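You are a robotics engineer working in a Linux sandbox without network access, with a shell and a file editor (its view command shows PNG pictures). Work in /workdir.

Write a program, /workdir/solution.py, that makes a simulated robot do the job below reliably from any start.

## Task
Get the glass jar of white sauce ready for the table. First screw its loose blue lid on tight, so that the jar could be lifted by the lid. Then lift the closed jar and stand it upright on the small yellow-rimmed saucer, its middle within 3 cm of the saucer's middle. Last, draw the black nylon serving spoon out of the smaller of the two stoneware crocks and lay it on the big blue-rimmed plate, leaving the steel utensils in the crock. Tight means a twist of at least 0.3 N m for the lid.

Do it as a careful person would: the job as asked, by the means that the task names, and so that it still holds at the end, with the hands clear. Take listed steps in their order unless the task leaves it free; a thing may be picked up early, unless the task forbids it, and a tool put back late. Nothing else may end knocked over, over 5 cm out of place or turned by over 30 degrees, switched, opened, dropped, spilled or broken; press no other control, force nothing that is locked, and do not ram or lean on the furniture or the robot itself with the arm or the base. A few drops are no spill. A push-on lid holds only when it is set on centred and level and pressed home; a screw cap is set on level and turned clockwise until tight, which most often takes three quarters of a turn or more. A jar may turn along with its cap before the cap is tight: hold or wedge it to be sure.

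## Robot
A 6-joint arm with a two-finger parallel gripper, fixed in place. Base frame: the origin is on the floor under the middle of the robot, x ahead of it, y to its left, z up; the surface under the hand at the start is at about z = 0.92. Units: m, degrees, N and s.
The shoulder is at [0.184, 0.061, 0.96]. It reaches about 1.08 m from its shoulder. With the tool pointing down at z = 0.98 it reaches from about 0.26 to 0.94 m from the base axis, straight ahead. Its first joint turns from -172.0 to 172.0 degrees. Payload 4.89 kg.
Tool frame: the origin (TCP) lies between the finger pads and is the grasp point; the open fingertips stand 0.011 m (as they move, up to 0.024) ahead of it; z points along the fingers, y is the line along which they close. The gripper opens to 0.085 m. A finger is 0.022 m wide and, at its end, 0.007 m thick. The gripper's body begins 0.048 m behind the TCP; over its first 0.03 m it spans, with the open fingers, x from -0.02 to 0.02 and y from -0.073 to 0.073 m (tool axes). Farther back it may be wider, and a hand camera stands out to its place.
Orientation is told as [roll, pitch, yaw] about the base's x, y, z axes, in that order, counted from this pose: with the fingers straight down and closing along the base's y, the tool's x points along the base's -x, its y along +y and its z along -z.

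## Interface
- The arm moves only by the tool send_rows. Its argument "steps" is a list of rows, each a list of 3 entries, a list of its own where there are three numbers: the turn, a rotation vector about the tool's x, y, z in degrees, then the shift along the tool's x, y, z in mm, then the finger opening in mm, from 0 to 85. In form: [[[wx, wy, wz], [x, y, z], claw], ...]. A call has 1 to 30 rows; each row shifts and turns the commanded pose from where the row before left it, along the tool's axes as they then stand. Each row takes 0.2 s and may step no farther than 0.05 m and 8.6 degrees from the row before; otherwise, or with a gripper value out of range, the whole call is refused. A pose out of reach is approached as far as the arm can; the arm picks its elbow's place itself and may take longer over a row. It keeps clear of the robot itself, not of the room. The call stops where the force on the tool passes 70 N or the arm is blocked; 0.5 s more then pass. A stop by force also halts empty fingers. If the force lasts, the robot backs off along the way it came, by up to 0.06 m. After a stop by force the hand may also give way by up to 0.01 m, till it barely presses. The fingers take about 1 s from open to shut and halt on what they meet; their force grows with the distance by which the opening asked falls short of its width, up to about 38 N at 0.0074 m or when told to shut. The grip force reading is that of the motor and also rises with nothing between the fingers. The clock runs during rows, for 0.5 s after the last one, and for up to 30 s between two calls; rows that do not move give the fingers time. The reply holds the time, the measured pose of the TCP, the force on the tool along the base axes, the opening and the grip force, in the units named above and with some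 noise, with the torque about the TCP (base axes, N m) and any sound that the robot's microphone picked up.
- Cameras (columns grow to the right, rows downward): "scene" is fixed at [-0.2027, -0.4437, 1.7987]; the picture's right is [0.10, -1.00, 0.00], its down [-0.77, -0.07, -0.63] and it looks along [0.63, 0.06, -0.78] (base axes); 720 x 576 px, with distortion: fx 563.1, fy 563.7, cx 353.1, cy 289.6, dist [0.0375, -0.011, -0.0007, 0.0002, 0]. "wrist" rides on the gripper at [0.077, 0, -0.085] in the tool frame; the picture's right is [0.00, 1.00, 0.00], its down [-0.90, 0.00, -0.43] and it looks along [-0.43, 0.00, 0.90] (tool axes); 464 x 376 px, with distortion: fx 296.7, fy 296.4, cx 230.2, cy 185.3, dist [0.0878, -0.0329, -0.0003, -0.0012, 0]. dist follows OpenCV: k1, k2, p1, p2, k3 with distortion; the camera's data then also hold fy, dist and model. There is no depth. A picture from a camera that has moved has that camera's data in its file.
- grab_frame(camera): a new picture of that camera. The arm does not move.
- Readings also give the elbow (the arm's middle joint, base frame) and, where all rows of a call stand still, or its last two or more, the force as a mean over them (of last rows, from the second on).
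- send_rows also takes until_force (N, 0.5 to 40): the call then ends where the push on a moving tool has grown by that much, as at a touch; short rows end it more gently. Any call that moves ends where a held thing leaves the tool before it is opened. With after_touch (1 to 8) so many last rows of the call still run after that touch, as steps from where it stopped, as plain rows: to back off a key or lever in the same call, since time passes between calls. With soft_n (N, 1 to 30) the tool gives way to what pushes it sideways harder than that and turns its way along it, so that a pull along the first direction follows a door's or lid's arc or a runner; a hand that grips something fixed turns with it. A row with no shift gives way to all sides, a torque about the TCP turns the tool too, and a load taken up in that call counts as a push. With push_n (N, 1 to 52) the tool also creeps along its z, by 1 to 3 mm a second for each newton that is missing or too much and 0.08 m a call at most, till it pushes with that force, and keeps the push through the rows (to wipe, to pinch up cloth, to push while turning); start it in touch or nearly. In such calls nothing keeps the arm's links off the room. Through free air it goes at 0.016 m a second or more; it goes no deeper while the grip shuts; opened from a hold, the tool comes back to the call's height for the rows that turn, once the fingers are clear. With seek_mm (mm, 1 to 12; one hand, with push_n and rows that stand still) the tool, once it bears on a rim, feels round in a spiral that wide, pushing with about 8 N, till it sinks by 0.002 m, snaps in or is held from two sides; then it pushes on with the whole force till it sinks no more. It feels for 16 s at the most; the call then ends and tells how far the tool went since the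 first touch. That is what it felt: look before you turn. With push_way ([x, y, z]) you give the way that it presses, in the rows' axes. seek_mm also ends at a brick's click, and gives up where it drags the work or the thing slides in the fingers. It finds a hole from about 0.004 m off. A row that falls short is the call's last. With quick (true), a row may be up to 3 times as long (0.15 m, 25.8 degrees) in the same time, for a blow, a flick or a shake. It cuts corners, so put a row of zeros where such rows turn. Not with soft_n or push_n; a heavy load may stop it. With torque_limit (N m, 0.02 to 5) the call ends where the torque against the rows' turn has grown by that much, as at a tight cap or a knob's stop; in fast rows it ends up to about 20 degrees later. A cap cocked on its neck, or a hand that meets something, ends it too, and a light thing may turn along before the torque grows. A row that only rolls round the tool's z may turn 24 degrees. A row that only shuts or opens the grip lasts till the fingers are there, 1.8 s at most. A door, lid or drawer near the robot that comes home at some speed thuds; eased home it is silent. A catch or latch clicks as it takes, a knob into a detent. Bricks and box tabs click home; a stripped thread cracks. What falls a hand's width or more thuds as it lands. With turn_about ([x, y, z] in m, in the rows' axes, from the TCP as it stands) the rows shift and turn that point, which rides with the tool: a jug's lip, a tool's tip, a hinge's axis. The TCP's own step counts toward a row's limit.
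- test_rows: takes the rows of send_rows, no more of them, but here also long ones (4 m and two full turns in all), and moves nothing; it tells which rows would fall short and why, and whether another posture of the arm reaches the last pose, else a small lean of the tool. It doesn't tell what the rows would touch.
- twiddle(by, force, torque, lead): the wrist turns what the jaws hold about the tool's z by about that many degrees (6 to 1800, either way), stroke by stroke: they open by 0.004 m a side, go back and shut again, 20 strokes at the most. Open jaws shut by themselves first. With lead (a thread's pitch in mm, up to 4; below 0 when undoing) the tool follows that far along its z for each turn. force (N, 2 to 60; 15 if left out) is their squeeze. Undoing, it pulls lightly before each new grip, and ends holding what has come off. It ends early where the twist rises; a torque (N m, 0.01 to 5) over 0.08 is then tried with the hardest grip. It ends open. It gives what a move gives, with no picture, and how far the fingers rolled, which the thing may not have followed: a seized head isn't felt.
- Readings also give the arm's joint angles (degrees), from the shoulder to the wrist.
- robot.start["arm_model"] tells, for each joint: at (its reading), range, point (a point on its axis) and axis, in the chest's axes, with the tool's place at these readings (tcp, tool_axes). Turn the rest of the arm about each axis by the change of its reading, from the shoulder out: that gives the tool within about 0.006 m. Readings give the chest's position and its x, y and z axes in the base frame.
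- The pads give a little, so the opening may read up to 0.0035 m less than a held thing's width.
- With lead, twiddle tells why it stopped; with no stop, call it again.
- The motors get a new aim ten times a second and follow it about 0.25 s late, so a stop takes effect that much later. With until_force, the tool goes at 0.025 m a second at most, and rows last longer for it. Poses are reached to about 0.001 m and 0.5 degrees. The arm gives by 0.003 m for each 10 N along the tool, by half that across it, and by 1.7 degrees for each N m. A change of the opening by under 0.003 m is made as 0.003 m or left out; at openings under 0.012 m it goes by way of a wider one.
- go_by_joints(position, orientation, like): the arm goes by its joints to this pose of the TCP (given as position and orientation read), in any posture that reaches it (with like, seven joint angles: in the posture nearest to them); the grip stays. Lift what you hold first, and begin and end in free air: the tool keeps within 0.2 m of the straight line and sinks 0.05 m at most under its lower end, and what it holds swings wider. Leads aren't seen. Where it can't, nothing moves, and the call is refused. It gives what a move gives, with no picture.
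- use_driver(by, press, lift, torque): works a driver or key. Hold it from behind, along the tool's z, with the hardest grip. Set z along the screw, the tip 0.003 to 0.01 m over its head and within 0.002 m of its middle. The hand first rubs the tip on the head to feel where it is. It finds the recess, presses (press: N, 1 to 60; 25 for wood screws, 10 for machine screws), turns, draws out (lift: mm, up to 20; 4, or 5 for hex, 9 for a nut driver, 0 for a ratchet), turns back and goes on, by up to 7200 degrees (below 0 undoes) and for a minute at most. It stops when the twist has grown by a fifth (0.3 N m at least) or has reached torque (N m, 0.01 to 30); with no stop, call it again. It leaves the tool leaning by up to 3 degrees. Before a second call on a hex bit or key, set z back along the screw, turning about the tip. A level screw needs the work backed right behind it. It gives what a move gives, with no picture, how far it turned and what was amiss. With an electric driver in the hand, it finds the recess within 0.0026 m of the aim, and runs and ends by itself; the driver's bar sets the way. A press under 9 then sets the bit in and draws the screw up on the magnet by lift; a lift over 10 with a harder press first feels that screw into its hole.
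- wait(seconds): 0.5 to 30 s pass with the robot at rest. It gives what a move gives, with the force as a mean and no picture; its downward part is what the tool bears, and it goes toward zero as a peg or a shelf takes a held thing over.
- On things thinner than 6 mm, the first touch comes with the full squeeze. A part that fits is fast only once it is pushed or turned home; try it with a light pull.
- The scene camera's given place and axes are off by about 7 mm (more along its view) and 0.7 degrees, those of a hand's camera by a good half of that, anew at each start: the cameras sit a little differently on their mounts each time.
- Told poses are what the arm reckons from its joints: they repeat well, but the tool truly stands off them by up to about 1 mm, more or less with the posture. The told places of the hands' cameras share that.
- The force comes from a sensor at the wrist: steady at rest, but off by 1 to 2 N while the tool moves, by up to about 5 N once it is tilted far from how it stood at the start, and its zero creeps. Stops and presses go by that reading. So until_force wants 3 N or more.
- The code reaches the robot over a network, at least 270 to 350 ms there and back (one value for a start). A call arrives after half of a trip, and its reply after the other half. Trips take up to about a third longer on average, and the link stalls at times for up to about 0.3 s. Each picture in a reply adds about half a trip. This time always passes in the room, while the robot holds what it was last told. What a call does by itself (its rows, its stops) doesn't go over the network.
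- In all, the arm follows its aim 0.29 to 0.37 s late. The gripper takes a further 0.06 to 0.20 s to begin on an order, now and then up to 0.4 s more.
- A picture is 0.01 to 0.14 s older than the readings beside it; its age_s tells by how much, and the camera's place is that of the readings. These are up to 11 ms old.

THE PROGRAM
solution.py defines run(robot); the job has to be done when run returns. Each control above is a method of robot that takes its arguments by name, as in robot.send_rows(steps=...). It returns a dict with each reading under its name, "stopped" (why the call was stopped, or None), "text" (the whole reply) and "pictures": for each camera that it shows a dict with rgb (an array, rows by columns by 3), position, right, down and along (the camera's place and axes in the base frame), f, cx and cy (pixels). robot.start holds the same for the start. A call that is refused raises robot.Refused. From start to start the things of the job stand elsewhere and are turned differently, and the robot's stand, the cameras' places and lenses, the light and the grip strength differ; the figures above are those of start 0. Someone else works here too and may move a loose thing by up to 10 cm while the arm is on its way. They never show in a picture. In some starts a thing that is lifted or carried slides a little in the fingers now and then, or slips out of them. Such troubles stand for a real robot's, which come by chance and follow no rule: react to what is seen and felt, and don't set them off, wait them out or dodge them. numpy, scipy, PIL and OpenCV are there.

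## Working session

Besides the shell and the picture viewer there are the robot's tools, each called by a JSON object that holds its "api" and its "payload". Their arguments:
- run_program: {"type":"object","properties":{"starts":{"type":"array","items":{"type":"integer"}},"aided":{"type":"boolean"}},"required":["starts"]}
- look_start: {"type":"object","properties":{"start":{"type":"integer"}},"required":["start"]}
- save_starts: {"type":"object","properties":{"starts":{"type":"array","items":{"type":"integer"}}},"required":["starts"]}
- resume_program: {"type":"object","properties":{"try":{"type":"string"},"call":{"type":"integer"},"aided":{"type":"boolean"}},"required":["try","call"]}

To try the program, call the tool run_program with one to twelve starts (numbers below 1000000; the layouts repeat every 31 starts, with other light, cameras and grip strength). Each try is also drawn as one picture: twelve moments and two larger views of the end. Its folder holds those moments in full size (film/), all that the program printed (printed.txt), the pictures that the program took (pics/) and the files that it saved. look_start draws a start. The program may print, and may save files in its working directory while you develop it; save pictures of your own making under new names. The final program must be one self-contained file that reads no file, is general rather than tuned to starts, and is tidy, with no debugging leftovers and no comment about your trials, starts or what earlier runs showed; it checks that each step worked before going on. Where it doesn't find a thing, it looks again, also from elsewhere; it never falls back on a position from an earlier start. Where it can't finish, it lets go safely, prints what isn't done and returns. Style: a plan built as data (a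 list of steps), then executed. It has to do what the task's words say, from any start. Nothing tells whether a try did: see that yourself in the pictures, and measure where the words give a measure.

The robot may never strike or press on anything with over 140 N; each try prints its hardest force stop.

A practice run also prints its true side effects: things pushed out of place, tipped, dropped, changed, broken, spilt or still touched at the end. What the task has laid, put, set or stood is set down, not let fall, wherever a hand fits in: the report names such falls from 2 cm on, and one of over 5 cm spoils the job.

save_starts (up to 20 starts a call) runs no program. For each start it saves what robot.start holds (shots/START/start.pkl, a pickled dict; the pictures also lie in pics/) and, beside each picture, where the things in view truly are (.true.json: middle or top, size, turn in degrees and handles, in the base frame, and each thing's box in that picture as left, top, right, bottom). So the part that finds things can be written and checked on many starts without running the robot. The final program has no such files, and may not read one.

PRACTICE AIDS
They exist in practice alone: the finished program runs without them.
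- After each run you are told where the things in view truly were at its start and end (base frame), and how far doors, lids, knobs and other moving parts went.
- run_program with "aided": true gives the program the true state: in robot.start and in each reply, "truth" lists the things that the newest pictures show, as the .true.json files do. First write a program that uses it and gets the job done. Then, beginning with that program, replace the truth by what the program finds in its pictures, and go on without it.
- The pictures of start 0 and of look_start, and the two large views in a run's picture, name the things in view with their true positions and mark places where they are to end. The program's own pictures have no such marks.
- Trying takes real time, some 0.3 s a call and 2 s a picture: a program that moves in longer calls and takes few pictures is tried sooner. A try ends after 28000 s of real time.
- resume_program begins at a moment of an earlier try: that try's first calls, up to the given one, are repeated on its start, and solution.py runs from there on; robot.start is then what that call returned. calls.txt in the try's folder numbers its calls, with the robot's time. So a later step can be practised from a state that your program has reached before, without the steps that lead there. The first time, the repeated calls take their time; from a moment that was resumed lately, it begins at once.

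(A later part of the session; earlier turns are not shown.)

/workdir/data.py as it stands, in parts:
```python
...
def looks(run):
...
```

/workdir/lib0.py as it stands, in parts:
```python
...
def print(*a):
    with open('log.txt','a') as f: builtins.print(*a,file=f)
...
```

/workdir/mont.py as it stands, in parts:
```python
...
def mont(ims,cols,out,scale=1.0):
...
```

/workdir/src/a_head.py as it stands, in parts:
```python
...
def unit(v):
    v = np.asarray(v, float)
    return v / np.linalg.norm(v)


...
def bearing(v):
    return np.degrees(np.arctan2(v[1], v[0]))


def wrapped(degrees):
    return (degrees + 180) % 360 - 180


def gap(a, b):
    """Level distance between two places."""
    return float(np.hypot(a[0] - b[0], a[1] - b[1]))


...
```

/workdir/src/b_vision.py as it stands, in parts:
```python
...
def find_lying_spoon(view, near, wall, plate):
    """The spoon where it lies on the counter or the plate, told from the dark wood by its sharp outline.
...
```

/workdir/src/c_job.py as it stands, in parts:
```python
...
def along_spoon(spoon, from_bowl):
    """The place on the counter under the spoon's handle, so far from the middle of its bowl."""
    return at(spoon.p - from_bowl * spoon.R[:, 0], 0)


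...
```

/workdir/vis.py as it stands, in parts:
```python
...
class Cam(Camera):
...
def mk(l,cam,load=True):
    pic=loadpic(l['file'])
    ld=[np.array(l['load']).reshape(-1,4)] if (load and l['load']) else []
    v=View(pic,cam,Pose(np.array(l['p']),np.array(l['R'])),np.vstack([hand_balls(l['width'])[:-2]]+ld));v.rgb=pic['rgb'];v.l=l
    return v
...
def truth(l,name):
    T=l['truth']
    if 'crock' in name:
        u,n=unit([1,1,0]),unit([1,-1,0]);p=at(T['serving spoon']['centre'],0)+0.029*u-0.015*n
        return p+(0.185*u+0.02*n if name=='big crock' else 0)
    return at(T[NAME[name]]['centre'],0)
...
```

```bash
cd /workdir && sed -n 1,360p src/c_job.py
```

```text
# ---------------------------------------------------------------- moving about the room

SPARE = 0.03                            # a way that keeps this clear of everything is good enough
SLIGHT_RISK = 0.3                       # a less handy way has to be safer by this much
NO_LOAD = np.zeros((0, 4))
YAWS = sorted(range(-160, 181, 20), key=abs)

# Sweeps of the counter: how far out, how sure a find has to be, and each picture's bearing and lean.
SWEEPS = [(0.62, 0.6, [(28, -7), (0, -7), (-28, -7), (-12, -28), (12, -28)]),
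          (0.62, 0.55, [(56, -7), (14, 10), (-14, 10), (-56, -7)]),
          (0.75, LIKELY, [(offset, -7) for offset in (-70, -42, -14, 14, 42, 70)])]


class Job:
    """What the steps share: the arm, the camera, where things were last seen and what is held."""

    def __init__(self, robot):
        self.arm = Arm(robot)
        self.camera = Camera(robot, self.arm)
        self.foot = self.arm.linkage.foot
        scene = robot.start["pictures"]["scene"]
        watched = scene["position"] + scene["along"] * (COUNTER_Z - scene["position"][2]) / scene["along"][2]
        self.work_bearing = bearing(watched - self.foot)
        self.places, self.crock_views = {}, []
        self.held, self.load, self.taken_at = None, NO_LOAD, None
        self.spoon = None               # the spoon's pose in the tool frame, once it has been taken

    def side(self):
        """The bearing on which the hand's camera stands now."""
        return bearing(self.arm.aim.R[:, 0])

    def sides(self, near=None):
        """Bearings for the hand's camera, the handiest first."""
        first = self.side() if near is None else bearing(self.foot - near)
        return [first + offset for offset in YAWS]

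    def wall(self):
        """A place on the wall behind the crocks, and the way out from it."""
        crock = self.places["crock"]
        out = unit(np.cross(UP, self.places["big crock"] - crock))
        out *= np.sign(out @ (self.foot - crock))
        return crock - WALL_GAP * out, out

    def room_gap(self, balls, ignore):
        """How near the balls come to the things in the room."""
        p, least = balls[:, :3], np.full(len(balls), np.inf)
        for name, place in self.places.items():
            for part, radius, bottom, top in BULK.get(name, ()):
                if part not in ignore:
                    aside = np.hypot(*(p - place)[:, :2].T) - radius
                    over = np.maximum(p[:, 2] - COUNTER_Z - top, COUNTER_Z + bottom - p[:, 2])
                    outside = np.hypot(np.maximum(aside, 0), np.maximum(over, 0))
                    least = np.minimum(least, outside + np.minimum(np.maximum(aside, over), 0))
        if "crock" in self.places and "big crock" in self.places:
            place, out = self.wall()
            before = (p - place) @ out
            least = np.minimum(least, np.minimum(before, np.maximum(before - MUGS_DEPTH, MUGS_Z - p[:, 2])))
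        return np.min(least - balls[:, 3])

    def free_round(self, place):
        """How far the counter is bare round a place on it."""
        wall, out = self.wall()
        return min(self.room_gap(np.array([[*at(place, COUNTER_Z + 0.005), 0]]), ()),
                   COUNTER_DEPTH - (place - wall) @ out)

    def room(self, pose, joints, ignore):
        """The least gap that arm, hand and load keep at a pose; a joint near its end counts as a small gap."""
        links, wrist = self.arm.linkage.balls(joints)
        carried = placed(self.load, pose)
        hand = placed(hand_balls(self.arm.opening / 1000), pose)
        to_links = cdist(carried[:, :3], links[:, :3]) - carried[:, 3:] - links[:, 3]
        to_counter = np.min(np.vstack([hand[6:], wrist]) @ [0, 0, 1, -1]) - COUNTER_Z
        return min(self.room_gap(np.vstack([hand, wrist, links, carried]), ignore), to_links.min(initial=np.inf),
                   3 * to_counter, SPARE * self.arm.linkage.play(joints) / 12)

    def risk(self, poses, joints, ignore, limit, least_room=0.0):
        """How much the poses eat into the spare room (counted up to the limit), and the joints at the last."""
        total = 0.0
        for pose in poses:
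            joints = self.arm.linkage.inverse(pose, joints)
            room = -np.inf if joints is None else self.room(pose, joints, ignore)
            total += max(0.0, 1 - room / SPARE) ** 2
            if room < least_room or total >= limit:
                return np.inf, None
        return total, joints

    def routes(self, goal):
        """Ways to the goal: over the jar, high over the crocks, low under the robot's head, or direct.

        Where there is no room to turn the long spoon on the way, it goes over the goal first and turns there.
        """
        start, slow = self.arm.aim, dict(step=0.02, swing=5.0) if self.held else {}
        vias = [(raised(start, z), raised(goal, z)) for z in (TRAVEL_Z, HIGH_Z)]
        vias += [(at_height(start, TRAVEL_Z), at_height(goal, TRAVEL_Z)), (start, goal)]
        for first, second in vias[-1:] if self.held == "jar" else vias:
            for long_way in (False, True):
                yield (line(start, first, **slow) + line(first, second, long_way=long_way, around=self.foot, **slow)
                       + line(second, goal, **slow))
        if self.held == "spoon":
            for first, second in vias[:2]:
                yield polyline([start, first, Pose(second.p, first.R), second, goal], **slow)

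    def approach(self, options, ignore=(), ignore_there=()):
        """Go to the first pose of the safest option (each a list of poses to come); gives its number."""
        arm, best, choice = self.arm, np.inf, None
        least_room = min(0.0, self.room(arm.aim, arm.joints, ignore) - 0.004)
        for number, poses in enumerate(options):
            work = polyline(poses)
            for route in self.routes(poses[0]):
                on_way, joints = self.risk(route, arm.joints, ignore, best, least_room)
                if joints is None:
                    continue
                there, joints = self.risk(work, joints, ignore + ignore_there, best)
                if joints is None:
                    break
                if on_way + there < best and arm.can_follow(route + work):
                    best, choice = on_way + there - SLIGHT_RISK, (number, route)
                if best <= there:
                    break
            if best <= 0:
                break
        if choice is None:
            raise Setback("there is no clear way for the arm")
        arm.follow(choice[1])
        return choice[0]

    def rise(self):
        """Straight up to the travelling height, or as far as the arm reaches."""
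        arm = self.arm
        for _ in range(2):
            way = line(arm.aim, raised(arm.aim, TRAVEL_Z), step=0.015)
            joints = [arm.linkage.inverse(pose, arm.joints) for pose in way]
            if not arm.send([pose for pose, q in zip(way, joints) if q is not None and arm.linkage.play(q) > 6]):
                break

    def grip(self, name, widths, load):
        """Shut the fingers and check that they have met a thing of the right width."""
        self.arm.fingers(SHUT)
        if not widths[0] < self.arm.width < widths[1]:
            raise Setback(f"the fingers did not get hold of the {name}")
        self.held, self.load, self.taken_at = name, load, self.arm.pose

    def release(self, *openings):
        for opening in openings or (OPEN,):
            self.arm.fingers(opening)
        self.held, self.load = None, NO_LOAD

    # ------------------------------------------------------------ looking for things

    def survey(self, shapes, crocks_too=False):
        """Sweep the counter with the hand's camera, ever wider, until all these things are found."""
        views, missing = [], dict(shapes)
        for reach, needed, stands in SWEEPS:
            for offset, lean in stands:
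                spot = self.foot + reach * heading(self.work_bearing + offset)
                with suppress(Setback):
                    self.approach([[camera_over(spot + 0.33 * heading(side), COUNTER_Z + 0.47, side, lean)]
                                   for side in self.sides(spot)[:9]])
                    views.append(self.camera.look(self.load))
            if crocks_too and not self.note_crocks(views):
                continue
            crocks_too, crocks = False, [self.places["crock"], self.places["big crock"]]
            for name, shape in list(missing.items()):
                place = find_thing(shape, views, self.foot, crocks, needed)
                if place is not None:
                    self.places[name] = place
                    del missing[name]
            if not missing:
                return
        raise Setback("could not find the " + ("crocks" if crocks_too else ", the ".join(missing)))

    def note_crocks(self, views):
        found = find_crocks(views, self.foot)
        if found:
            self.places.update(found)
            self.crock_views = views
        return bool(found)

    def where(self, name, shape):
        if name not in self.places:
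            self.survey({name: shape})
        return self.places[name]

    def sight(self, name, shape, stands, within=0.008, **planning):
        """Find a thing afresh from a stand over it; follow it, or look round, if it has been moved.

        `stands` gives the options for looking at a place. The result is the last picture.
        """
        offsets = [0.09 * heading(self.side() + angle) for angle in (180, 0, 90, 270)]
        place = self.where(name, shape)
        for _ in range(8):
            self.approach(stands(place), **planning)
            view = self.camera.look(self.load)
            found = locate(shape, [view], self.places[name])
            if found is not None:
                self.places[name] = found
                if gap(found, place) < within:
                    return view
                place = found
            elif offsets:
                place = self.places[name] + offsets.pop(0)
            else:
                break
        del self.places[name]
        raise Setback(f"the {name} is not where it was")

    def sight_from_above(self, name, shape, within):
        def stands(place):
            return [[camera_over(place + short * heading(side), COUNTER_Z + 0.34, side, lean)]
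                    for short, lean in ((0, 10), (0.12, -10), (0.22, -20)) for side in self.sides()]

        return self.sight(name, shape, stands, within)

    def confirm(self, name, shape):
        """A last look before the hand closes in: the thing has to be where it was. Gives picture and place."""
        view = self.camera.look(self.load)
        found = locate(shape, [view], self.places[name])
        if found is None or gap(found, self.places[name]) > 0.009:
            raise Setback(f"the {name} has been moved")
        return view, found


# ---------------------------------------------------------------- the steps

LID_WIDTHS, HANDLE_WIDTHS = (0.054, 0.066), (0.0012, 0.02)
LID_LOAD = np.array([[0, 0, 0.01, 0.033]])
JAR_LOAD = beads(-0.01 * UP, -0.115 * UP, 5, 0.042)
SPOON_LOAD = np.vstack([beads([-0.02, 0, 0], [0.02, 0, 0], 2, 0.027),
                        beads([-0.05, 0, 0], [BOWL_HALF[0] - SPOON_LENGTH, 0, 0], 12, 0.012)])
NUDGE, STROKES = 15, (13, 8, 4)         # the lid is turned by nudges, so many in one go as there is room for
MOST_TURNING = 580
JAR_LIFT = 0.038


def look_around(job):
    arm = job.arm
    job.release()
    if arm.linkage.inverse(arm.pose, arm.joints) is None or not 0 < arm.joints[3] < 180:
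        way = job.work_bearing
        arm.change_posture(Pose(at(job.foot + 0.46 * heading(way), COUNTER_Z + 0.35), down(way + 180)),
                           [way - 17] + WORK_POSTURE[1:])
    job.survey({"plate": PLATE, "saucer": SAUCER, "jar": JAR, "lid": LID}, crocks_too=True)


def calibrate_camera(job):
    """Look at the lid from all round, which shows how the camera sits on the hand."""
    views = [job.sight_from_above("lid", LID, within=0.03)]
    lid = job.places["lid"]
    for offset, z, lean, roll in ((110, 0.36, 22, 14), (-110, 0.31, 14, -14)):
        job.approach([[camera_over(lid, COUNTER_Z + z, side + offset, lean, roll)] for side in job.sides(lid)])
        views.append(job.camera.look())
    job.approach([[Pose(at(lid, COUNTER_Z + 0.05), down(side))] for side in job.sides(lid)])
    views.append(job.camera.look())
    job.places["lid"] = job.camera.calibrate(views, lid)
    job.note_crocks(job.crock_views)


def dishes_under_lid(job):
    return tuple(name for name in ("plate", "saucer")
                 if gap(job.places["lid"], job.places[name]) < BULK[name][0][1] + LID_RADIUS - 0.005)


def pick_up_lid(job):
    """Take the lid from above, with the fingertips just clear of what it lies on."""
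    arm, grasp_z = job.arm, COUNTER_Z + fingertips(2 * LID_RADIUS) + 0.002
    dishes = dishes_under_lid(job)

    def stands(place):
        return [[Pose(at(place, z), down(side)) for z in (COUNTER_Z + 0.06, grasp_z)] for side in job.sides(place)]

    arm.fingers(76)
    job.sight("lid", LID, stands, within=0.01, ignore=dishes)
    arm.go(Pose(at(job.places["lid"], COUNTER_Z + 0.05), arm.aim.R))
    if arm.feel((grasp_z - arm.aim.p[2]) * UP, force=5):
        if arm.pose.p[2] > grasp_z + (0.025 if dishes else 0.004):
            raise Setback("the fingers came down on something")
        arm.go(shifted(arm.pose, 0.005 * UP))
    job.grip("lid", LID_WIDTHS, LID_LOAD)
    job.rise()


def move_lid_aside(job):
    """Put the lid where the counter is barest."""
    middle = np.mean([job.places[name] for name in ("plate", "saucer", "jar")], 0)
    spot = max(grid(middle, 0.22, 0.02), key=job.free_round)
    pick_up_lid(job)
    job.approach([[Pose(at(spot, COUNTER_Z + 0.05), down(side))] for side in job.sides()])
    job.arm.feel(-0.04 * UP, force=4)
    job.release(76)
    job.places["lid"] = spot
    job.rise()


def lid_lies_open(job):
    """Touch the middle of the lid with the shut fingers: they go deeper if its hollow side is up."""
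    arm, lid, top = job.arm, job.places["lid"], COUNTER_Z + LID_HEIGHT + fingertips(0)
    arm.fingers(4)
    job.approach([[Pose(at(lid, z), down(side)) for z in (top + 0.015, top - 0.007)] for side in job.sides(lid)])
    met = arm.feel(-0.022 * UP, force=3, step=0.002)
    arm.go(at_height(arm.aim, top + 0.02))
    job.release()
    if not met:
        job.confirm("lid", LID)
    return not met


def turn_lid_over(job):
    """Tip the lid onto its edge, then drag that edge over the counter so that it swivels on in the fingers."""
    arm, hold = job.arm, np.array([0.007, 0, 0.014])

    def tipping(side, last_lean):
        way = [(0, 0.009, -40), (0, 0.05, -40), (0.02, 0.05, last_lean), (0.02, 0.03, last_lean),
               (0.005, 0.025, last_lean), (-0.02, 0.02, last_lean)]
        return [Pose(at(job.places["lid"] + ahead * heading(side), COUNTER_Z + z) - down(side, lean) @ hold,
                     down(side, lean)) for ahead, z, lean in way]

    plans = [tipping(side, lean) for lean in (65, 55) for side in job.sides()]
    poses = plans[job.approach([[shifted(plan[0], 0.05 * UP)] + plan for plan in plans])]
    job.confirm("lid", LID)
    arm.go(poses[0], step=0.008)
    job.grip("lid", LID_WIDTHS, LID_LOAD)
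    arm.follow(polyline(poses, step=0.006, swing=6))
    job.release(72)
    job.rise()


def have_lid_top_up(job):
    """A lid that has fallen may lie on a dish, or on its top."""
    for _ in range(5):
        job.sight_from_above("lid", LID, within=0.03)
        if not dishes_under_lid(job) and not lid_lies_open(job):
            return
        if job.free_round(job.places["lid"]) < LID_RADIUS + 0.05:
            move_lid_aside(job)
        else:
            turn_lid_over(job)
    raise Setback("the lid does not lie top up on the counter")


def set_lid_on_jar(job):
    arm = job.arm
    seat_z = COUNTER_Z + LID_RESTING_HEIGHT

    def stands(place):
        return [[camera_over(place, COUNTER_Z + 0.33, side), Pose(at(place, seat_z + 0.035), down(side)),
                 Pose(at(place, seat_z), down(side))] for side in job.sides()]

    def over_jar(z):
        R = down(job.side())
        return Pose(at(job.places["jar"], z) - R @ hold, R)

    job.sight("jar", JAR, stands, within=0.02, ignore=("jar",))
    hold = lid_in_hand(job.sight("jar", JAR_MOUTH, stands, within=0.004, ignore=("jar",)))
    arm.go(over_jar(seat_z + 0.035), step=0.02)
    latest = lid_in_hand(job.confirm("jar", JAR)[0])
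    if np.linalg.norm(latest - hold) > 0.004:
        hold = np.array([latest[0], hold[1], latest[2]])
    # The lid has about a millimetre of play on the neck: where it meets the rim, try close by.
```

```bash
cd /workdir && sed -n 361,700p src/c_job.py; cat src/z_debug.py src/z_eyes.py src/z_drop.py; cat lg.sh rep.py
```

```text
    for aside in [0 * UP] + [0.0013 * heading(angle) for angle in (0, 120, 240, 60, 180, 300)]:
        arm.go(shifted(over_jar(seat_z + 0.013), aside), step=0.01)
        if not arm.feel(-0.021 * UP, force=4, step=0.002):
            raise Setback("the lid did not meet the jar")
        if (arm.pose.p + arm.pose.R @ hold)[2] < seat_z + 0.0035:
            break
    else:
        raise Setback("the lid sits on the jar's rim")
    job.release()
    job.places["lid"] = job.places["jar"]
    job.rise()


def reach_round_lid(job, options):
    """Bring the open hand over the lid on the jar, ready for the best of the options; gives its poses.

    `options` gives the lists of poses to choose from for a jar at a place.
    """
    job.sight_from_above("jar", LID_ON_JAR, within=0.006)
    jar, above = job.places["jar"], COUNTER_Z + LID_RESTING_HEIGHT + 0.03
    plans = options(jar)
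    poses = plans[job.approach([[at_height(plan[0], above)] + plan for plan in plans], ignore=("jar", "saucer"))]
    seen = job.confirm("jar", LID_ON_JAR)[1]
    if gap(seen, jar) > 0.0025:
        job.places["jar"] = seen
        job.arm.go(shifted(job.arm.aim, seen - jar))
    return poses


def screw_lid_tight(job):
    """Bear on the lid with the palm, which pins the jar to the counter, and turn until it is tight."""
    arm, turned = job.arm, 0
    palm_z = COUNTER_Z + CLOSED_JAR_HEIGHT - PALM

    def strokes(jar):
        plans = [[Pose(at(jar, palm_z), down(side - nudge * NUDGE)) for nudge in range(nudges + 1)]
                 for nudges in STROKES for side in job.sides(jar)]
        return [plan + [raised(plan[-1], TRAVEL_Z)] for plan in plans]

    while turned < MOST_TURNING:
        nudges = len(reach_round_lid(job, strokes)) - 2
        if not arm.feel((palm_z - 0.008 - arm.aim.p[2]) * UP, force=5) or arm.pose.p[2] > palm_z + 0.006:
            raise Setback("the palm did not come to lie on the lid")
        rest, twists = arm.twist, [0.0]
        arm.press(PALM_PUSH)
        while len(twists) <= nudges and min(twists[-2:]) < TIGHT:
            arm.press(PALM_PUSH, NUDGE, rows=3)
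            twists.append(arm.twist - rest)
        arm.press(2)
        job.rise()
        if min(twists[-2:]) >= TIGHT:
            return
        turned += nudges * NUDGE
    raise Setback(f"the lid takes no more than {max(twists):.2f} N m")


def over_saucer(job, hand, place, yaw=0):
    """The hand's pose once it has been swung round the robot's foot to that place."""
    sweep = bearing(place - job.foot) - bearing(hand.p - job.foot)
    return Pose(at(place, hand.p[2]), turn(UP, sweep + yaw) @ hand.R)


def lift_jar(job):
    arm, grasp_z = job.arm, COUNTER_Z + CLOSED_JAR_HEIGHT - 0.004

    def carries(jar):
        lifts = [Pose(at(jar, grasp_z + JAR_LIFT), down(side, lean))
                 for lean in (0, -15, -30) for side in job.sides(jar)]
        return [[at_height(lift, grasp_z), lift, over_saucer(job, lift, job.places["saucer"])] for lift in lifts]

    job.sight_from_above("saucer", SAUCER, within=0.03)
    reach_round_lid(job, carries)
    empty = arm.burden()
    if arm.feel((grasp_z - arm.aim.p[2]) * UP, force=6):
        raise Setback("the fingers came down on the lid")
    job.grip("jar", LID_WIDTHS, placed(JAR_LOAD, Pose(np.zeros(3), arm.aim.R.T)))
    arm.go(shifted(arm.aim, JAR_LIFT * UP), step=0.008)
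    if arm.burden() - empty < 3:
        job.held, job.load = "lid", LID_LOAD
        raise Setback("the lid came off the jar", resume=set_lid_on_jar)


def stand_jar_on_saucer(job):
    arm = job.arm
    job.sight("saucer", SAUCER, lambda place: [[over_saucer(job, arm.aim, place, yaw)] for yaw in YAWS],
              within=0.005, ignore=("jar", "saucer"))
    if not arm.feel(-(JAR_LIFT + 0.005) * UP, force=5, step=0.002):
        raise Setback("the jar did not meet the saucer")
    job.release()
    job.places["jar"] = at(arm.pose.p, 0)
    job.rise()


def check_jar(job):
    view = job.sight_from_above("jar", LID_ON_JAR, within=0.02)
    saucer = locate(SAUCER, [view], job.places["saucer"])
    if saucer is None or gap(saucer, job.places["jar"]) > 0.014:
        raise Setback("the jar is not in the middle of the saucer", resume=lift_jar)
    job.places["saucer"] = saucer


def spoon_grasp(spoon, roll):
    """The hand's pose on the spoon's neck, leaning back towards the bowl; rolled by 0 or 180, on its flat sides."""
    axis, width, _ = (spoon.R @ turn([1, 0, 0], roll)).T
    R = tool_axes(np.cos(np.radians(35)) * width - np.sin(np.radians(35)) * axis, -axis)
    return Pose(spoon.p - (NECK + 0.01 * abs(heading(roll)[1])) * axis - 0.010 * R[:, 2], R)


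def drawing(spoon, hand):
    """Poses that draw the spoon up along itself over the crock's rim, leaning it towards the hand."""
    axis = spoon.R[:, 0]
    to_rim = (spoon.p[2] - COUNTER_Z - SMALL_CROCK_HEIGHT) / axis[2]
    rim, inside = spoon.p - to_rim * axis, SPOON_LENGTH - BOWL_HALF[0] - to_rim
    pivot = np.cross(hand.R[:, 2], axis)
    return [swung(shifted(hand, share * (inside + 0.035) * axis), rim, turn(pivot, lean))
            for share, lean in ((0, 0), (0.25, 0), (0.5, 6), (0.75, 14), (1, 22))]


def hold_spoon(job, in_hand):
    job.grip("spoon", HANDLE_WIDTHS, placed(SPOON_LOAD, in_hand))
    job.spoon = in_hand


def look_into_crock(job):
    """Pictures of the small crock's utensils from the open side, and the black spoon among them."""
    crock, out = job.places["crock"], job.wall()[1]
    away = np.sign(np.cross(out, crock - job.places["big crock"])[2])
    target, views = at(crock, COUNTER_Z + 0.265), []
    for angles in ((5, 30, 55), (-20, 70), (18, 42)):
        for angle in angles:
            way = heading(bearing(out) + away * angle)
            with suppress(Setback):
                job.approach([[camera_facing(target + far * way + 0.075 * UP, target)] for far in (0.32, 0.37)])
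                views.append(job.camera.look())
        spoon = find_spoon(views, crock) if len(views) > 1 else None
        if spoon is not None:
            return views, spoon
        if job.spoon is not None:
            raise Setback("the spoon is no longer in the crock", resume=pick_up_fallen_spoon)
    job.survey({}, crocks_too=True)
    raise Setback("could not see the black spoon in the crock")


def reach_for_spoon(job, spoon):
    """Bring the hand before the spoon, if it can be from the room and along its flat sides; gives the roll."""
    for rolls in ((0, 180), range(30, 360, 30)):
        rolls = sorted(rolls, key=lambda roll: spoon_grasp(spoon, roll).R[:, 2] @ job.wall()[1])
        grasps = [spoon_grasp(spoon, roll) for roll in rolls]
        with suppress(Setback):
            return rolls[job.approach([[backed(grasp, 0.17)] + drawing(spoon, grasp) for grasp in grasps],
                                      ignore_there=("utensils", "crock"))]
    raise Setback("the hand cannot get at the spoon")


def grip_spoon(job):
    arm = job.arm
    views, spoon = look_into_crock(job)
    arm.fingers(40)
    roll = reach_for_spoon(job, spoon)
    arm.go(backed(spoon_grasp(spoon, roll), 0.09), step=0.02)
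    views.append(job.camera.look())
    spoon = refit_spoon(views, spoon)[1]
    if spoon_likeness(views[-1:], spoon.p[None], spoon.R[None], band=3.0)[0] < 0.3:
        raise Setback("the spoon does not stand between the fingers")
    grasp = spoon_grasp(spoon, roll)
    arm.go(backed(grasp, 0.05), step=0.02)
    if arm.feel(0.05 * grasp.R[:, 2], force=5, step=0.005):
        raise Setback("the fingers met something on the way to the spoon")
    hold_spoon(job, seen_from(grasp, spoon))


def draw_spoon(job):
    arm, hand = job.arm, job.taken_at
    poses = drawing(Pose(hand.p + hand.R @ job.spoon.p, hand.R @ job.spoon.R), hand)
    arm.follow(polyline([arm.aim] + poses[1:], step=0.012))
    arm.go(shifted(arm.aim, 0.15 * job.wall()[1]), step=0.02)
    if arm.width < HANDLE_WIDTHS[0]:
        raise Setback("the spoon is no longer in the fingers")


def look_for_lying_spoon(job, near, height):
    job.approach([[camera_over(near + short * heading(side), COUNTER_Z + height, side, lean)]
                  for short, lean in ((0.1, 0), (0.25, -10)) for side in job.sides()])
    return find_lying_spoon(job.camera.look(), near, job.wall(), job.places["plate"])


def along_spoon(spoon, from_bowl):
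    """The place on the counter under the spoon's handle, so far from the middle of its bowl."""
    return at(spoon.p - from_bowl * spoon.R[:, 0], 0)


def seek_fallen_spoon(job):
    """Look over the counter before the crocks and over the plate, and more closely at the likeliest spot."""
    crock, plate = job.places["crock"], job.places["plate"]
    before, along = crock + 0.2 * job.wall()[1], 0.2 * unit(job.places["big crock"] - crock)
    for near in (before, plate, before - along, before + along, before - 2 * along, plate - along):
        with suppress(Setback):
            guess = look_for_lying_spoon(job, near, 0.46)[1]
            score, spoon = look_for_lying_spoon(job, along_spoon(guess, 0.12), 0.39)
            if score > LYING_LIKELY:
                return spoon
    raise Setback("could not find the spoon", resume=grip_spoon)


def pick_up_fallen_spoon(job):
    """A spoon that has slipped out of the fingers lies flat somewhere: take it from above, by its edges."""
    if job.held:
        return
    arm, plate, spoon = job.arm, job.places["plate"], seek_fallen_spoon(job)
    arm.fingers(36)
    grasp_z = COUNTER_Z + fingertips(0) + 0.001
    grasps = [Pose(at(along_spoon(spoon, from_bowl), grasp_z), down(bearing(end * spoon.R[:, 0])))
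              for from_bowl in (0.1, 0.07, 0.14, 0.2, 0.24) for end in (1, -1)]
    on_plate = gap(along_spoon(spoon, 0.1), plate) < BULK["plate"][0][1]
    job.approach([[shifted(grasp, 0.05 * UP), grasp] for grasp in grasps], ignore=("plate",) * on_plate)
    if arm.feel(-0.056 * UP, force=4):
        arm.go(shifted(arm.pose, 0.003 * UP))
    hold_spoon(job, seen_from(arm.pose, raised(spoon, arm.pose.p[2] - 0.02)))
    job.rise()


def laying(job, plate, way, roll):
    """The hand's pose with the spoon on the plate, its bowl on the bearing `way`."""
    axis = job.spoon.R[:, 0]
    lying = basis(heading(way) + 0.05 * UP, -UP) @ turn([1, 0, 0], roll)
    R = lying @ basis(axis, UP).T
    neck = at(plate + 0.042 * heading(way), COUNTER_Z + PLATE_FLOOR + 0.02)
    return Pose(neck - R @ (job.spoon.p - NECK * axis), R)


def lay_spoon_on_plate(job):
    arm = job.arm
    outward = bearing(job.where("plate", PLATE) - job.foot)
    on_edge = abs(job.spoon.R[1, 2]) > 0.7
    ways = [(outward + offset, roll) for offset in YAWS for roll in ((25, -25) if on_edge else (0,))]

    def stands(place):
        lays = [laying(job, place, way, roll) for way, roll in ways]
        return [[shifted(lay, 0.12 * UP), lay, backed(lay, 0.08)] for lay in lays]

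    job.sight("plate", PLATE, stands, within=0.012, ignore=("plate",))
    arm.go(shifted(arm.aim, -0.04 * UP), step=0.01)
    if not arm.feel(-0.09 * UP, force=3):
        raise Setback("the spoon did not meet the plate")
    job.release(14, 22, 32)
    arm.go(backed(arm.aim, 0.06), step=0.006)
    job.rise()
    job.release()


def check_spoon(job):
    score, spoon = look_for_lying_spoon(job, job.places["plate"], 0.39)
    if score < LYING_LIKELY or gap(along_spoon(spoon, 0.12), job.places["plate"]) > 0.08:
        raise Setback("the spoon does not lie on the plate", resume=pick_up_fallen_spoon)


# ---------------------------------------------------------------- the plan

# A step that needs something in the hand names the step that fetches it.
Step = namedtuple("Step", "task action fetch", defaults=[None])

PLAN = [
    Step("find the things", look_around),
    Step("calibrate the hand's camera", calibrate_camera),
    Step("have the lid lie top up", have_lid_top_up),
    Step("pick up the lid", pick_up_lid, fetch=have_lid_top_up),
    Step("set the lid on the jar", set_lid_on_jar, fetch=have_lid_top_up),
    Step("screw the lid tight", screw_lid_tight),
    Step("lift the jar", lift_jar),
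    Step("stand the jar on the saucer", stand_jar_on_saucer, fetch=lift_jar),
    Step("check the jar on the saucer", check_jar),
    Step("take hold of the black spoon", grip_spoon),
    Step("draw the spoon out of the crock", draw_spoon, fetch=grip_spoon),
    Step("have the spoon in the hand", pick_up_fallen_spoon),
    Step("lay the spoon on the plate", lay_spoon_on_plate, fetch=pick_up_fallen_spoon),
    Step("check the spoon on the plate", check_spoon),
]
TRIES = 4


def put_down(job):
    """Set what is held down where it was taken (the spoon: straight down), and let go."""
    arm = job.arm
    if job.held != "spoon":
        arm.go(Pose(at(job.taken_at.p, arm.aim.p[2]), arm.aim.R), step=0.02)
    arm.feel((COUNTER_Z - arm.aim.p[2]) * UP, force=5)
    job.release()


def recover(job, let_go):
    """After a setback: notice an empty hand, let go if need be, and get clear of the work."""
    arm = job.arm
    if job.held:
        arm.fingers(SHUT)
        if arm.width < (HANDLE_WIDTHS if job.held == "spoon" else LID_WIDTHS)[0]:
            job.held, job.load = None, NO_LOAD
        elif let_go or job.held == "jar":
            put_down(job)
    if not job.held:
        upright = arm.aim.R[2, 2] < -0.9
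        job.release(OPEN if upright else max(arm.opening, 40))
        if not upright:
            arm.go(backed(arm.aim, 0.1), step=0.02)
    job.rise()


def run(robot):
    job, setbacks, number = Job(robot), Counter(), 0
    actions = [step.action for step in PLAN]
    while number < len(PLAN):
        step = PLAN[number]
        try:
            step.action(job)
            number += 1
        except (Setback, robot.Refused) as setback:
            print(f"{step.task}: {setback}")
            setbacks[step] += 1
            giving_up = setbacks[step] >= TRIES
            number = actions.index(getattr(setback, "resume", None) or step.action)
            fetch = PLAN[number].fetch
            try:
                recover(job, let_go=giving_up or not fetch)
            except (Setback, robot.Refused) as trouble:
                print(f"getting clear: {trouble}")
            if fetch and not job.held:
                number = actions.index(fetch)
            if giving_up:
                print("Not done: " + "; ".join(step.task for step in PLAN[number:]) + ".")
                return
    print("Done: the closed jar stands on the saucer and the black spoon lies on the plate.")


# ---- development logging
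import builtins, time as _time
def log(*a):
    with open('log.txt','a') as f: builtins.print(*a,file=f)
_skip=('time','position','orientation','force','ft_torque','gripper_width','grasp_force','joint angles','elbow','chest position','chest axes',"joints allow a turn about the tool's z of")
def _logged(name):
    f=getattr(Arm,name)
    def g(self,*a,**k):
        try: return f(self,*a,**k)
        finally:
            r=self.reading
            log('   ',name,{x:y for x,y in k.items()} if name=='_call' else '',len(a[0]) if name=='_call' else '','t',r['time'],'p',r['position'],'F',r['force'],'Tz',r['ft_torque'][2],'w',r['gripper_width'],r['grasp_force'],'j7',r['joint angles'][6],*[l[:130] for l in r['text'].split('\n') if l.split(':')[0] not in _skip and not l.startswith('mean force')])
    setattr(Arm,name,g)
_logged('_call');_logged('burden');_logged('change_posture')
def _wrap(step):
    def g(job):
        log('STEP',step.task);t=_time.process_time()
        try: return step.action(job)
        except Exception as e:
            log('SETBACK',repr(e));raise
        finally: log('  cpu %.1f'%(_time.process_time()-t))
    g.__name__=step.action.__name__
    globals()[g.__name__]=g
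    return g
_new={s.action:_wrap(s) for s in PLAN}
PLAN=[s._replace(action=_new[s.action],fetch=_new.get(s.fetch)) for s in PLAN]
_cf=Arm.can_follow
def _cf2(self,poses):
    r=_cf(self,poses)
    if not r: log('    test_rows says no')
    return r
Arm.can_follow=_cf2
_ap=Job.approach
def _ap2(self,options,**k):
    t=_time.process_time();n=_ap(self,options,**k);log('    approach option',n,'of',len(options),'cpu %.1f'%(_time.process_time()-t));return n
Job.approach=_ap2
_run=run
def run(robot):
    if 'scene' not in robot.start.get('pictures',{}):
        log('RESUMED',list(robot.start))
        r=robot.grab_frame(camera='scene');w=robot.wait(seconds=0.5)
        st=dict(robot.start);st.update(w);st['pictures']=r['pictures'];st['truth']=r.get('truth',[])
        robot.start=st
    return _run(robot)
import json as _json, inspect as _inspect
TRUE={}
def _note(r):
    seen={}
    for t in r.get('truth') or []: seen.setdefault(t['name'],t)
    for n,t in seen.items():
        if n=='serving spoon' and max(t['size'])<0.33: continue
        if n in TRUE and np.linalg.norm(np.subtract(TRUE[n]['centre'],t['centre']))>0.003: log('     moved',n,TRUE[n]['centre'],t['centre'],t['yaw'],t['tilt'])
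        TRUE[n]=t
    return seen
def _look(s,load=()):
    if not TRUE: _note(s.robot.start)
    r=s.robot.grab_frame(camera='wrist');seen=_note(r)
    st=[f.function for f in _inspect.stack()[1:5]];log('  look',st[:3])
    with open('looks.jsonl','a') as f: f.write(_json.dumps(dict(pos=list(map(float,r['pictures']['wrist']['position'])),stack=st,truth=dict(TRUE),seen=list(seen),p=list(s.arm.pose.p),R=s.arm.pose.R.tolist(),width=s.arm.width,load=np.array(load).tolist(),mount=list(s.mount)))+'\n')
    return View(r['pictures']['wrist'],s,s.arm.pose,np.vstack([hand_balls(s.arm.width)[:-2],*load]))
Camera.look=_look
_NAMES={LID:'lid',LID_ON_JAR:'lid',JAR:'jar of pasta sauce',JAR_MOUTH:'jar of pasta sauce',SAUCER:'saucer',PLATE:'dinner plate'}
_SH={v:k for k,v in globals().items() if isinstance(v,Shape)}
_score=[0]
_lk=likeness
def likeness(*a,**k):
    s=_lk(*a,**k);_score.append(s.max());return s
def _err(shape,p):
    t=TRUE.get(_NAMES.get(shape))
    return '' if t is None or p is None else 'err %s'%(1000*(p-at(t['centre'],0)))[:2].round(1)
def _spy(name):
    f=globals()[name]
    def g(shape,*a,**k):
        p=f(shape,*a,**k);log('     ',name,_SH[shape],'%.2f'%_score[-1],None if p is None else p[:2].round(4),_err(shape,p));return p
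    globals()[name]=g
_spy('locate');_spy('find_thing')
_fc=find_crocks
def find_crocks(*a):
    r=_fc(*a);log('      crocks',np.round(_score[-2:],2),{k:v[:2].round(3).tolist() for k,v in r.items()});return r
_lh=lid_in_hand
def lid_in_hand(v):
    h=_lh(v);t=TRUE.get('lid')
    log('      hold %.2f'%_score[-1],(1000*h).round(1),'' if t is None else 'err %s'%(1000*(h+[0,0,0.007]-v.hand.R.T@(t['centre']-v.hand.p))).round(1));return h
_cal=Camera.calibrate
def _cal2(s,*a):
    p=_cal(s,*a);log('      mount',(1000*s.mount[:3]).round(1),np.degrees(s.mount[3:]).round(2),_err(LID,p));return p
Camera.calibrate=_cal2
_rs=refit_spoon
def refit_spoon(*a,**k):
    r=_rs(*a,**k);log('      spoon %.2f'%r[0],r[1].p.round(3),r[1].R[:,0].round(2),r[1].R[:,1].round(2));return r
_fl=find_lying_spoon
def find_lying_spoon(*a):
    r=_fl(*a);t=TRUE.get('serving spoon');m=along_spoon(r[1],0.125)
    log('      lying %.2f'%r[0],m[:2].round(3),round(r[1].p[2],3),round(bearing(r[1].R[:,0])),'' if t is None else 'err %.0f %.0f'%(1000*gap(m,t['centre']),wrapped(bearing(r[1].R[:,0])-t['yaw'])),t and t['centre']);return r

# ---- development only: do just the spoon, and open the fingers somewhere on the way
_rng=np.random.default_rng()
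_drop=[True]
_send=Arm.send
def _send2(self,poses,**o):
    st=[f.function for f in _inspect.stack()]
    if _drop[0] and self.opening==SHUT and len(poses)>5 and not o and (('draw_spoon' in st and _rng.random()<0.5) or 'lay_spoon_on_plate' in st):
        _drop[0]=False;k=_rng.integers(min(8,len(poses)-1),min(len(poses),28));rows=self._rows(poses[:min(k+3,30)])
        for r in rows[k-2:]: r[2]=30
        self.reading=self.robot.send_rows(steps=rows);self.aim=self.pose;log('FORCED DROP',st[2:4],k,len(poses))
        self.robot.wait(seconds=1.0);raise Setback('forced drop')
    return _send(self,poses,**o)
Arm.send=_send2
PLAN=[PLAN[0],PLAN[1]]+PLAN[-5:]
sed -E "s/stopped in row [0-9]*: the force on the tool changed.*/TOUCH/; s/_call //; s/np.float64//; s/\{\} //; s/jar of pasta sauce/jar/g" "$1" | grep -v "^  cpu" | cut -c1-${2:-170}
import sys,re,glob
for d in sorted(glob.glob('runs/%s_*'%sys.argv[1]),key=lambda d:int(d.split('start')[1])):
    t=open(d+'/log.txt').read();o=[]
    o.append('find '+'/'.join(m for m in re.findall(r'find_thing \w+ ([\d.]+)',t))+' cr '+re.search(r'crocks (\[.*?\])',t).group(1))
    o.append('hold '+' '.join(re.sub(r'\s+',' ',m) for m in re.findall(r'hold [\d.]+ (\[.*?\])',t)))
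    s=t[t.find('STEP set the lid'):]
    o.append('touch '+' '.join(re.findall(r"until_force': 4\}.*?p \[.*?, .*?, (.*?)\]",s))+(' SEEK%d'%s.count('seek_mm') if 'seek_mm' in s else ''))
    tz=re.findall(r"push_n': 46\} 3 .*?Tz (\S+)",t);o.append('nudges %d %s'%(len(tz),tz[-3:]))
    o.append('spoon w '+' '.join(re.findall(r' w (0.00\d+) 3\d',t[t.find('STEP take hold'):])[:1]))
    print(d[5:],' | '.join(o))
    for l in t.split('\n'):
        if 'SETBACK' in l or ' None' in l: print('      ',l.strip()[:150])
```

```bash
cd /workdir && cat data.py vis.py | head -70; ls runs | tail -30; grep -h "moved" runs/02[1-6]*/log.txt | awk '{print $2,$3,$4}' | sed 's/\[.*//' | sort | uniq -c; ls runs/026_start45
```

```text
import json,glob,os,numpy as np
from geo import loadpic
def looks(run):
    out=[]
    pics=[(f,np.array(json.load(open(f.replace('.png','.json')))['position'])) for f in sorted(glob.glob(f'runs/{run}/pics/*_wrist.png')) if not os.path.basename(f).startswith('000')]
    L=[json.loads(l) for l in open(f'runs/{run}/looks.jsonl')]
    assert len(L)==len(pics),(run,len(L),len(pics))
    for l,(f,p) in zip(L,pics):
        assert np.linalg.norm(p-l['pos'])<1e-3
        l['file']=f;l['run']=run;out.append(l)
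    return out
RUNS=[os.path.basename(os.path.dirname(f)) for f in sorted(glob.glob('runs/01[56]*/looks.jsonl'))]
import numpy as np,cv2,json
exec(open('/workdir/src/a_head.py').read()+open('/workdir/src/b_vision.py').read())
from data import looks,RUNS
from geo import loadpic
from mont import mont
class Cam(Camera):
    def __init__(s): s.mount=np.zeros(6)
def mk(l,cam,load=True):
    pic=loadpic(l['file'])
    ld=[np.array(l['load']).reshape(-1,4)] if (load and l['load']) else []
    v=View(pic,cam,Pose(np.array(l['p']),np.array(l['R'])),np.vstack([hand_balls(l['width'])[:-2]]+ld));v.rgb=pic['rgb'];v.l=l
    return v
NAME={'lid':'lid','jar':'jar of pasta sauce','saucer':'saucer','plate':'dinner plate'}
def truth(l,name):
    T=l['truth']
    if 'crock' in name:
        u,n=unit([1,1,0]),unit([1,-1,0]);p=at(T['serving spoon']['centre'],0)+0.029*u-0.015*n
        return p+(0.185*u+0.02*n if name=='big crock' else 0)
    return at(T[NAME[name]]['centre'],0)
def draw(v,items=(),mask=True):
    im=v.rgb[:,:,::-1].copy()
    if mask:
        m=cv2.resize((~v.clear).astype(np.uint8),None,fx=4,fy=4,interpolation=cv2.INTER_NEAREST)[:im.shape[0],:im.shape[1]]>0
        im[m,1]=np.clip(im[m,1].astype(int)+50,0,255)
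    for shape,p in items:
        a,o,r,c=(x[0] for x in outline(shape,p[None],v.pose().p,48))
        for q in v.project(a+r[:,None]*o)[c]:
            if abs(q).max()<2000: cv2.circle(im,(int(round(q[0])),int(round(q[1]))),1,(0,0,255),-1)
    return im
log=lambda *a: print(*a,end=' ')
020_start13
021_start0
021_start1
021_start5
022_start31
022_start32
022_start33
022_start34
022_start35
022_start36
022_start37
022_start38
022_start39
022_start40
022_start41
022_start42
023_start32
024_start32
025_start43
025_start44
025_start45
025_start46
025_start47
025_start48
026_start43
026_start45
026_start49
026_start50
026_start62
026_start63
      6 copper hook 
      1 dinner plate 
     33 jar of pasta
     95 lid 
     45 poppy mug 
     75 serving spoon 
     47 slotted turner 
calls.txt
film
film.png
log.txt
looks.jsonl
pics
printed.txt
solution.py
```

```bash
cd /workdir && grep -H "moved dinner" runs/*/log.txt | cut -c1-200; cat > t17.py <<'E'
from vis import *
import glob,os,pickle
out=[];ims=[]
for d in sorted(glob.glob('runs/02[1-6]*')):
    try: L=looks(os.path.basename(d))
    except Exception as e: continue
    for l in L:
        if 'check_spoon' in l['stack']:
            c=Cam();c.mount=np.array(l['mount']);v=mk(l,c)
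            plate=truth(l,'plate');cr=truth(L[0],'crock') if 'serving spoon' in L[0]['truth'] else None
            out_=unit([-1,1,0]);wall=(cr-0.085*out_,out_)
            s,sp=find_lying_spoon(v,plate,wall,plate)
            t=l['truth']['serving spoon']
            print(d,'%.2f'%s,'err %.0f'%(1000*gap(along_spoon(sp,0.125),t['centre'])) if 0 else '',np.round(t['centre'],3),'%.0f'%(1000*gap(sp.p-0.125*sp.R[:,0],t['centre'])),'%.0f'%wrapped(bearing(sp.R[:,0])-t['yaw']))
            im=v.rgb[:,:,::-1].copy();cv2.putText(im,'%s %.2f'%(d[5:],s),(5,20),0,0.6,(0,0,255),2);ims.append(im)
pickle.dump(ims,open('/tmp/ims.pkl','wb'))
E
python3 t17.py; cat mont.py
```

```text
runs/025_start46/log.txt:     moved dinner plate [0.532, -0.204, 0.932] [0.523, -0.199, 0.932] 140.0 0
runs/021_start0 0.24  [ 0.447 -0.206  0.948] 5 0
runs/021_start1 0.20  [ 0.641 -0.204  0.948] 4 -0
runs/021_start5 0.25  [ 0.569 -0.254  0.948] 2 -1
runs/022_start33 0.25  [ 0.486 -0.225  0.948] 4 0
runs/022_start34 0.24  [ 0.487 -0.186  0.948] 4 1
runs/022_start35 0.26  [ 0.491 -0.371  0.948] 2 -1
runs/022_start36 0.23  [ 0.566 -0.245  0.948] 1 -1
runs/022_start37 0.17  [ 0.494 -0.127  0.945] 2 0
runs/022_start38 0.20  [ 0.619 -0.079  0.948] 2 -0
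runs/022_start39 0.22  [ 0.545 -0.14   0.948] 5 -1
runs/022_start40 0.20  [ 0.576 -0.176  0.948] 6 -1
runs/022_start41 0.25  [ 0.514 -0.35   0.948] 1 -1
runs/022_start42 0.21  [ 0.538 -0.174  0.948] 1 0
runs/025_start46 0.33  [ 0.497 -0.194  0.948] 1 0
runs/025_start47 0.19  [ 0.556 -0.126  0.944] 0 -1
runs/025_start47 0.34  [ 0.554 -0.213  0.947] 2 0
runs/025_start48 0.29  [ 0.556 -0.142  0.948] 1 0
runs/026_start43 0.33  [ 0.509 -0.256  0.948] 4 1
runs/026_start50 0.24  [ 0.407 -0.173  0.948] 5 0
runs/026_start62 0.23  [ 0.454 -0.196  0.948] 3 -1
runs/026_start63 0.41  [ 0.633 -0.203  0.948] 1 0
import sys,cv2,numpy as np
def mont(ims,cols,out,scale=1.0):
    ims=[cv2.resize(i,None,fx=scale,fy=scale,interpolation=cv2.INTER_AREA if scale<1 else cv2.INTER_CUBIC) for i in ims]
    h=max(i.shape[0] for i in ims);w=max(i.shape[1] for i in ims)
    rows=(len(ims)+cols-1)//cols
    M=np.zeros((rows*h,cols*w,3),np.uint8)
    for k,i in enumerate(ims):
        r,c=divmod(k,cols);M[r*h:r*h+i.shape[0],c*w:c*w+i.shape[1]]=i
    cv2.imwrite(out,M)
```

```bash
cd /workdir && python3 -c "
import pickle;from mont import mont
ims=pickle.load(open('/tmp/ims.pkl','rb'));mont([ims[k] for k in (1,7,8,14,20,15)],3,'/tmp/m.png')"
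```

```text
(no output)
```

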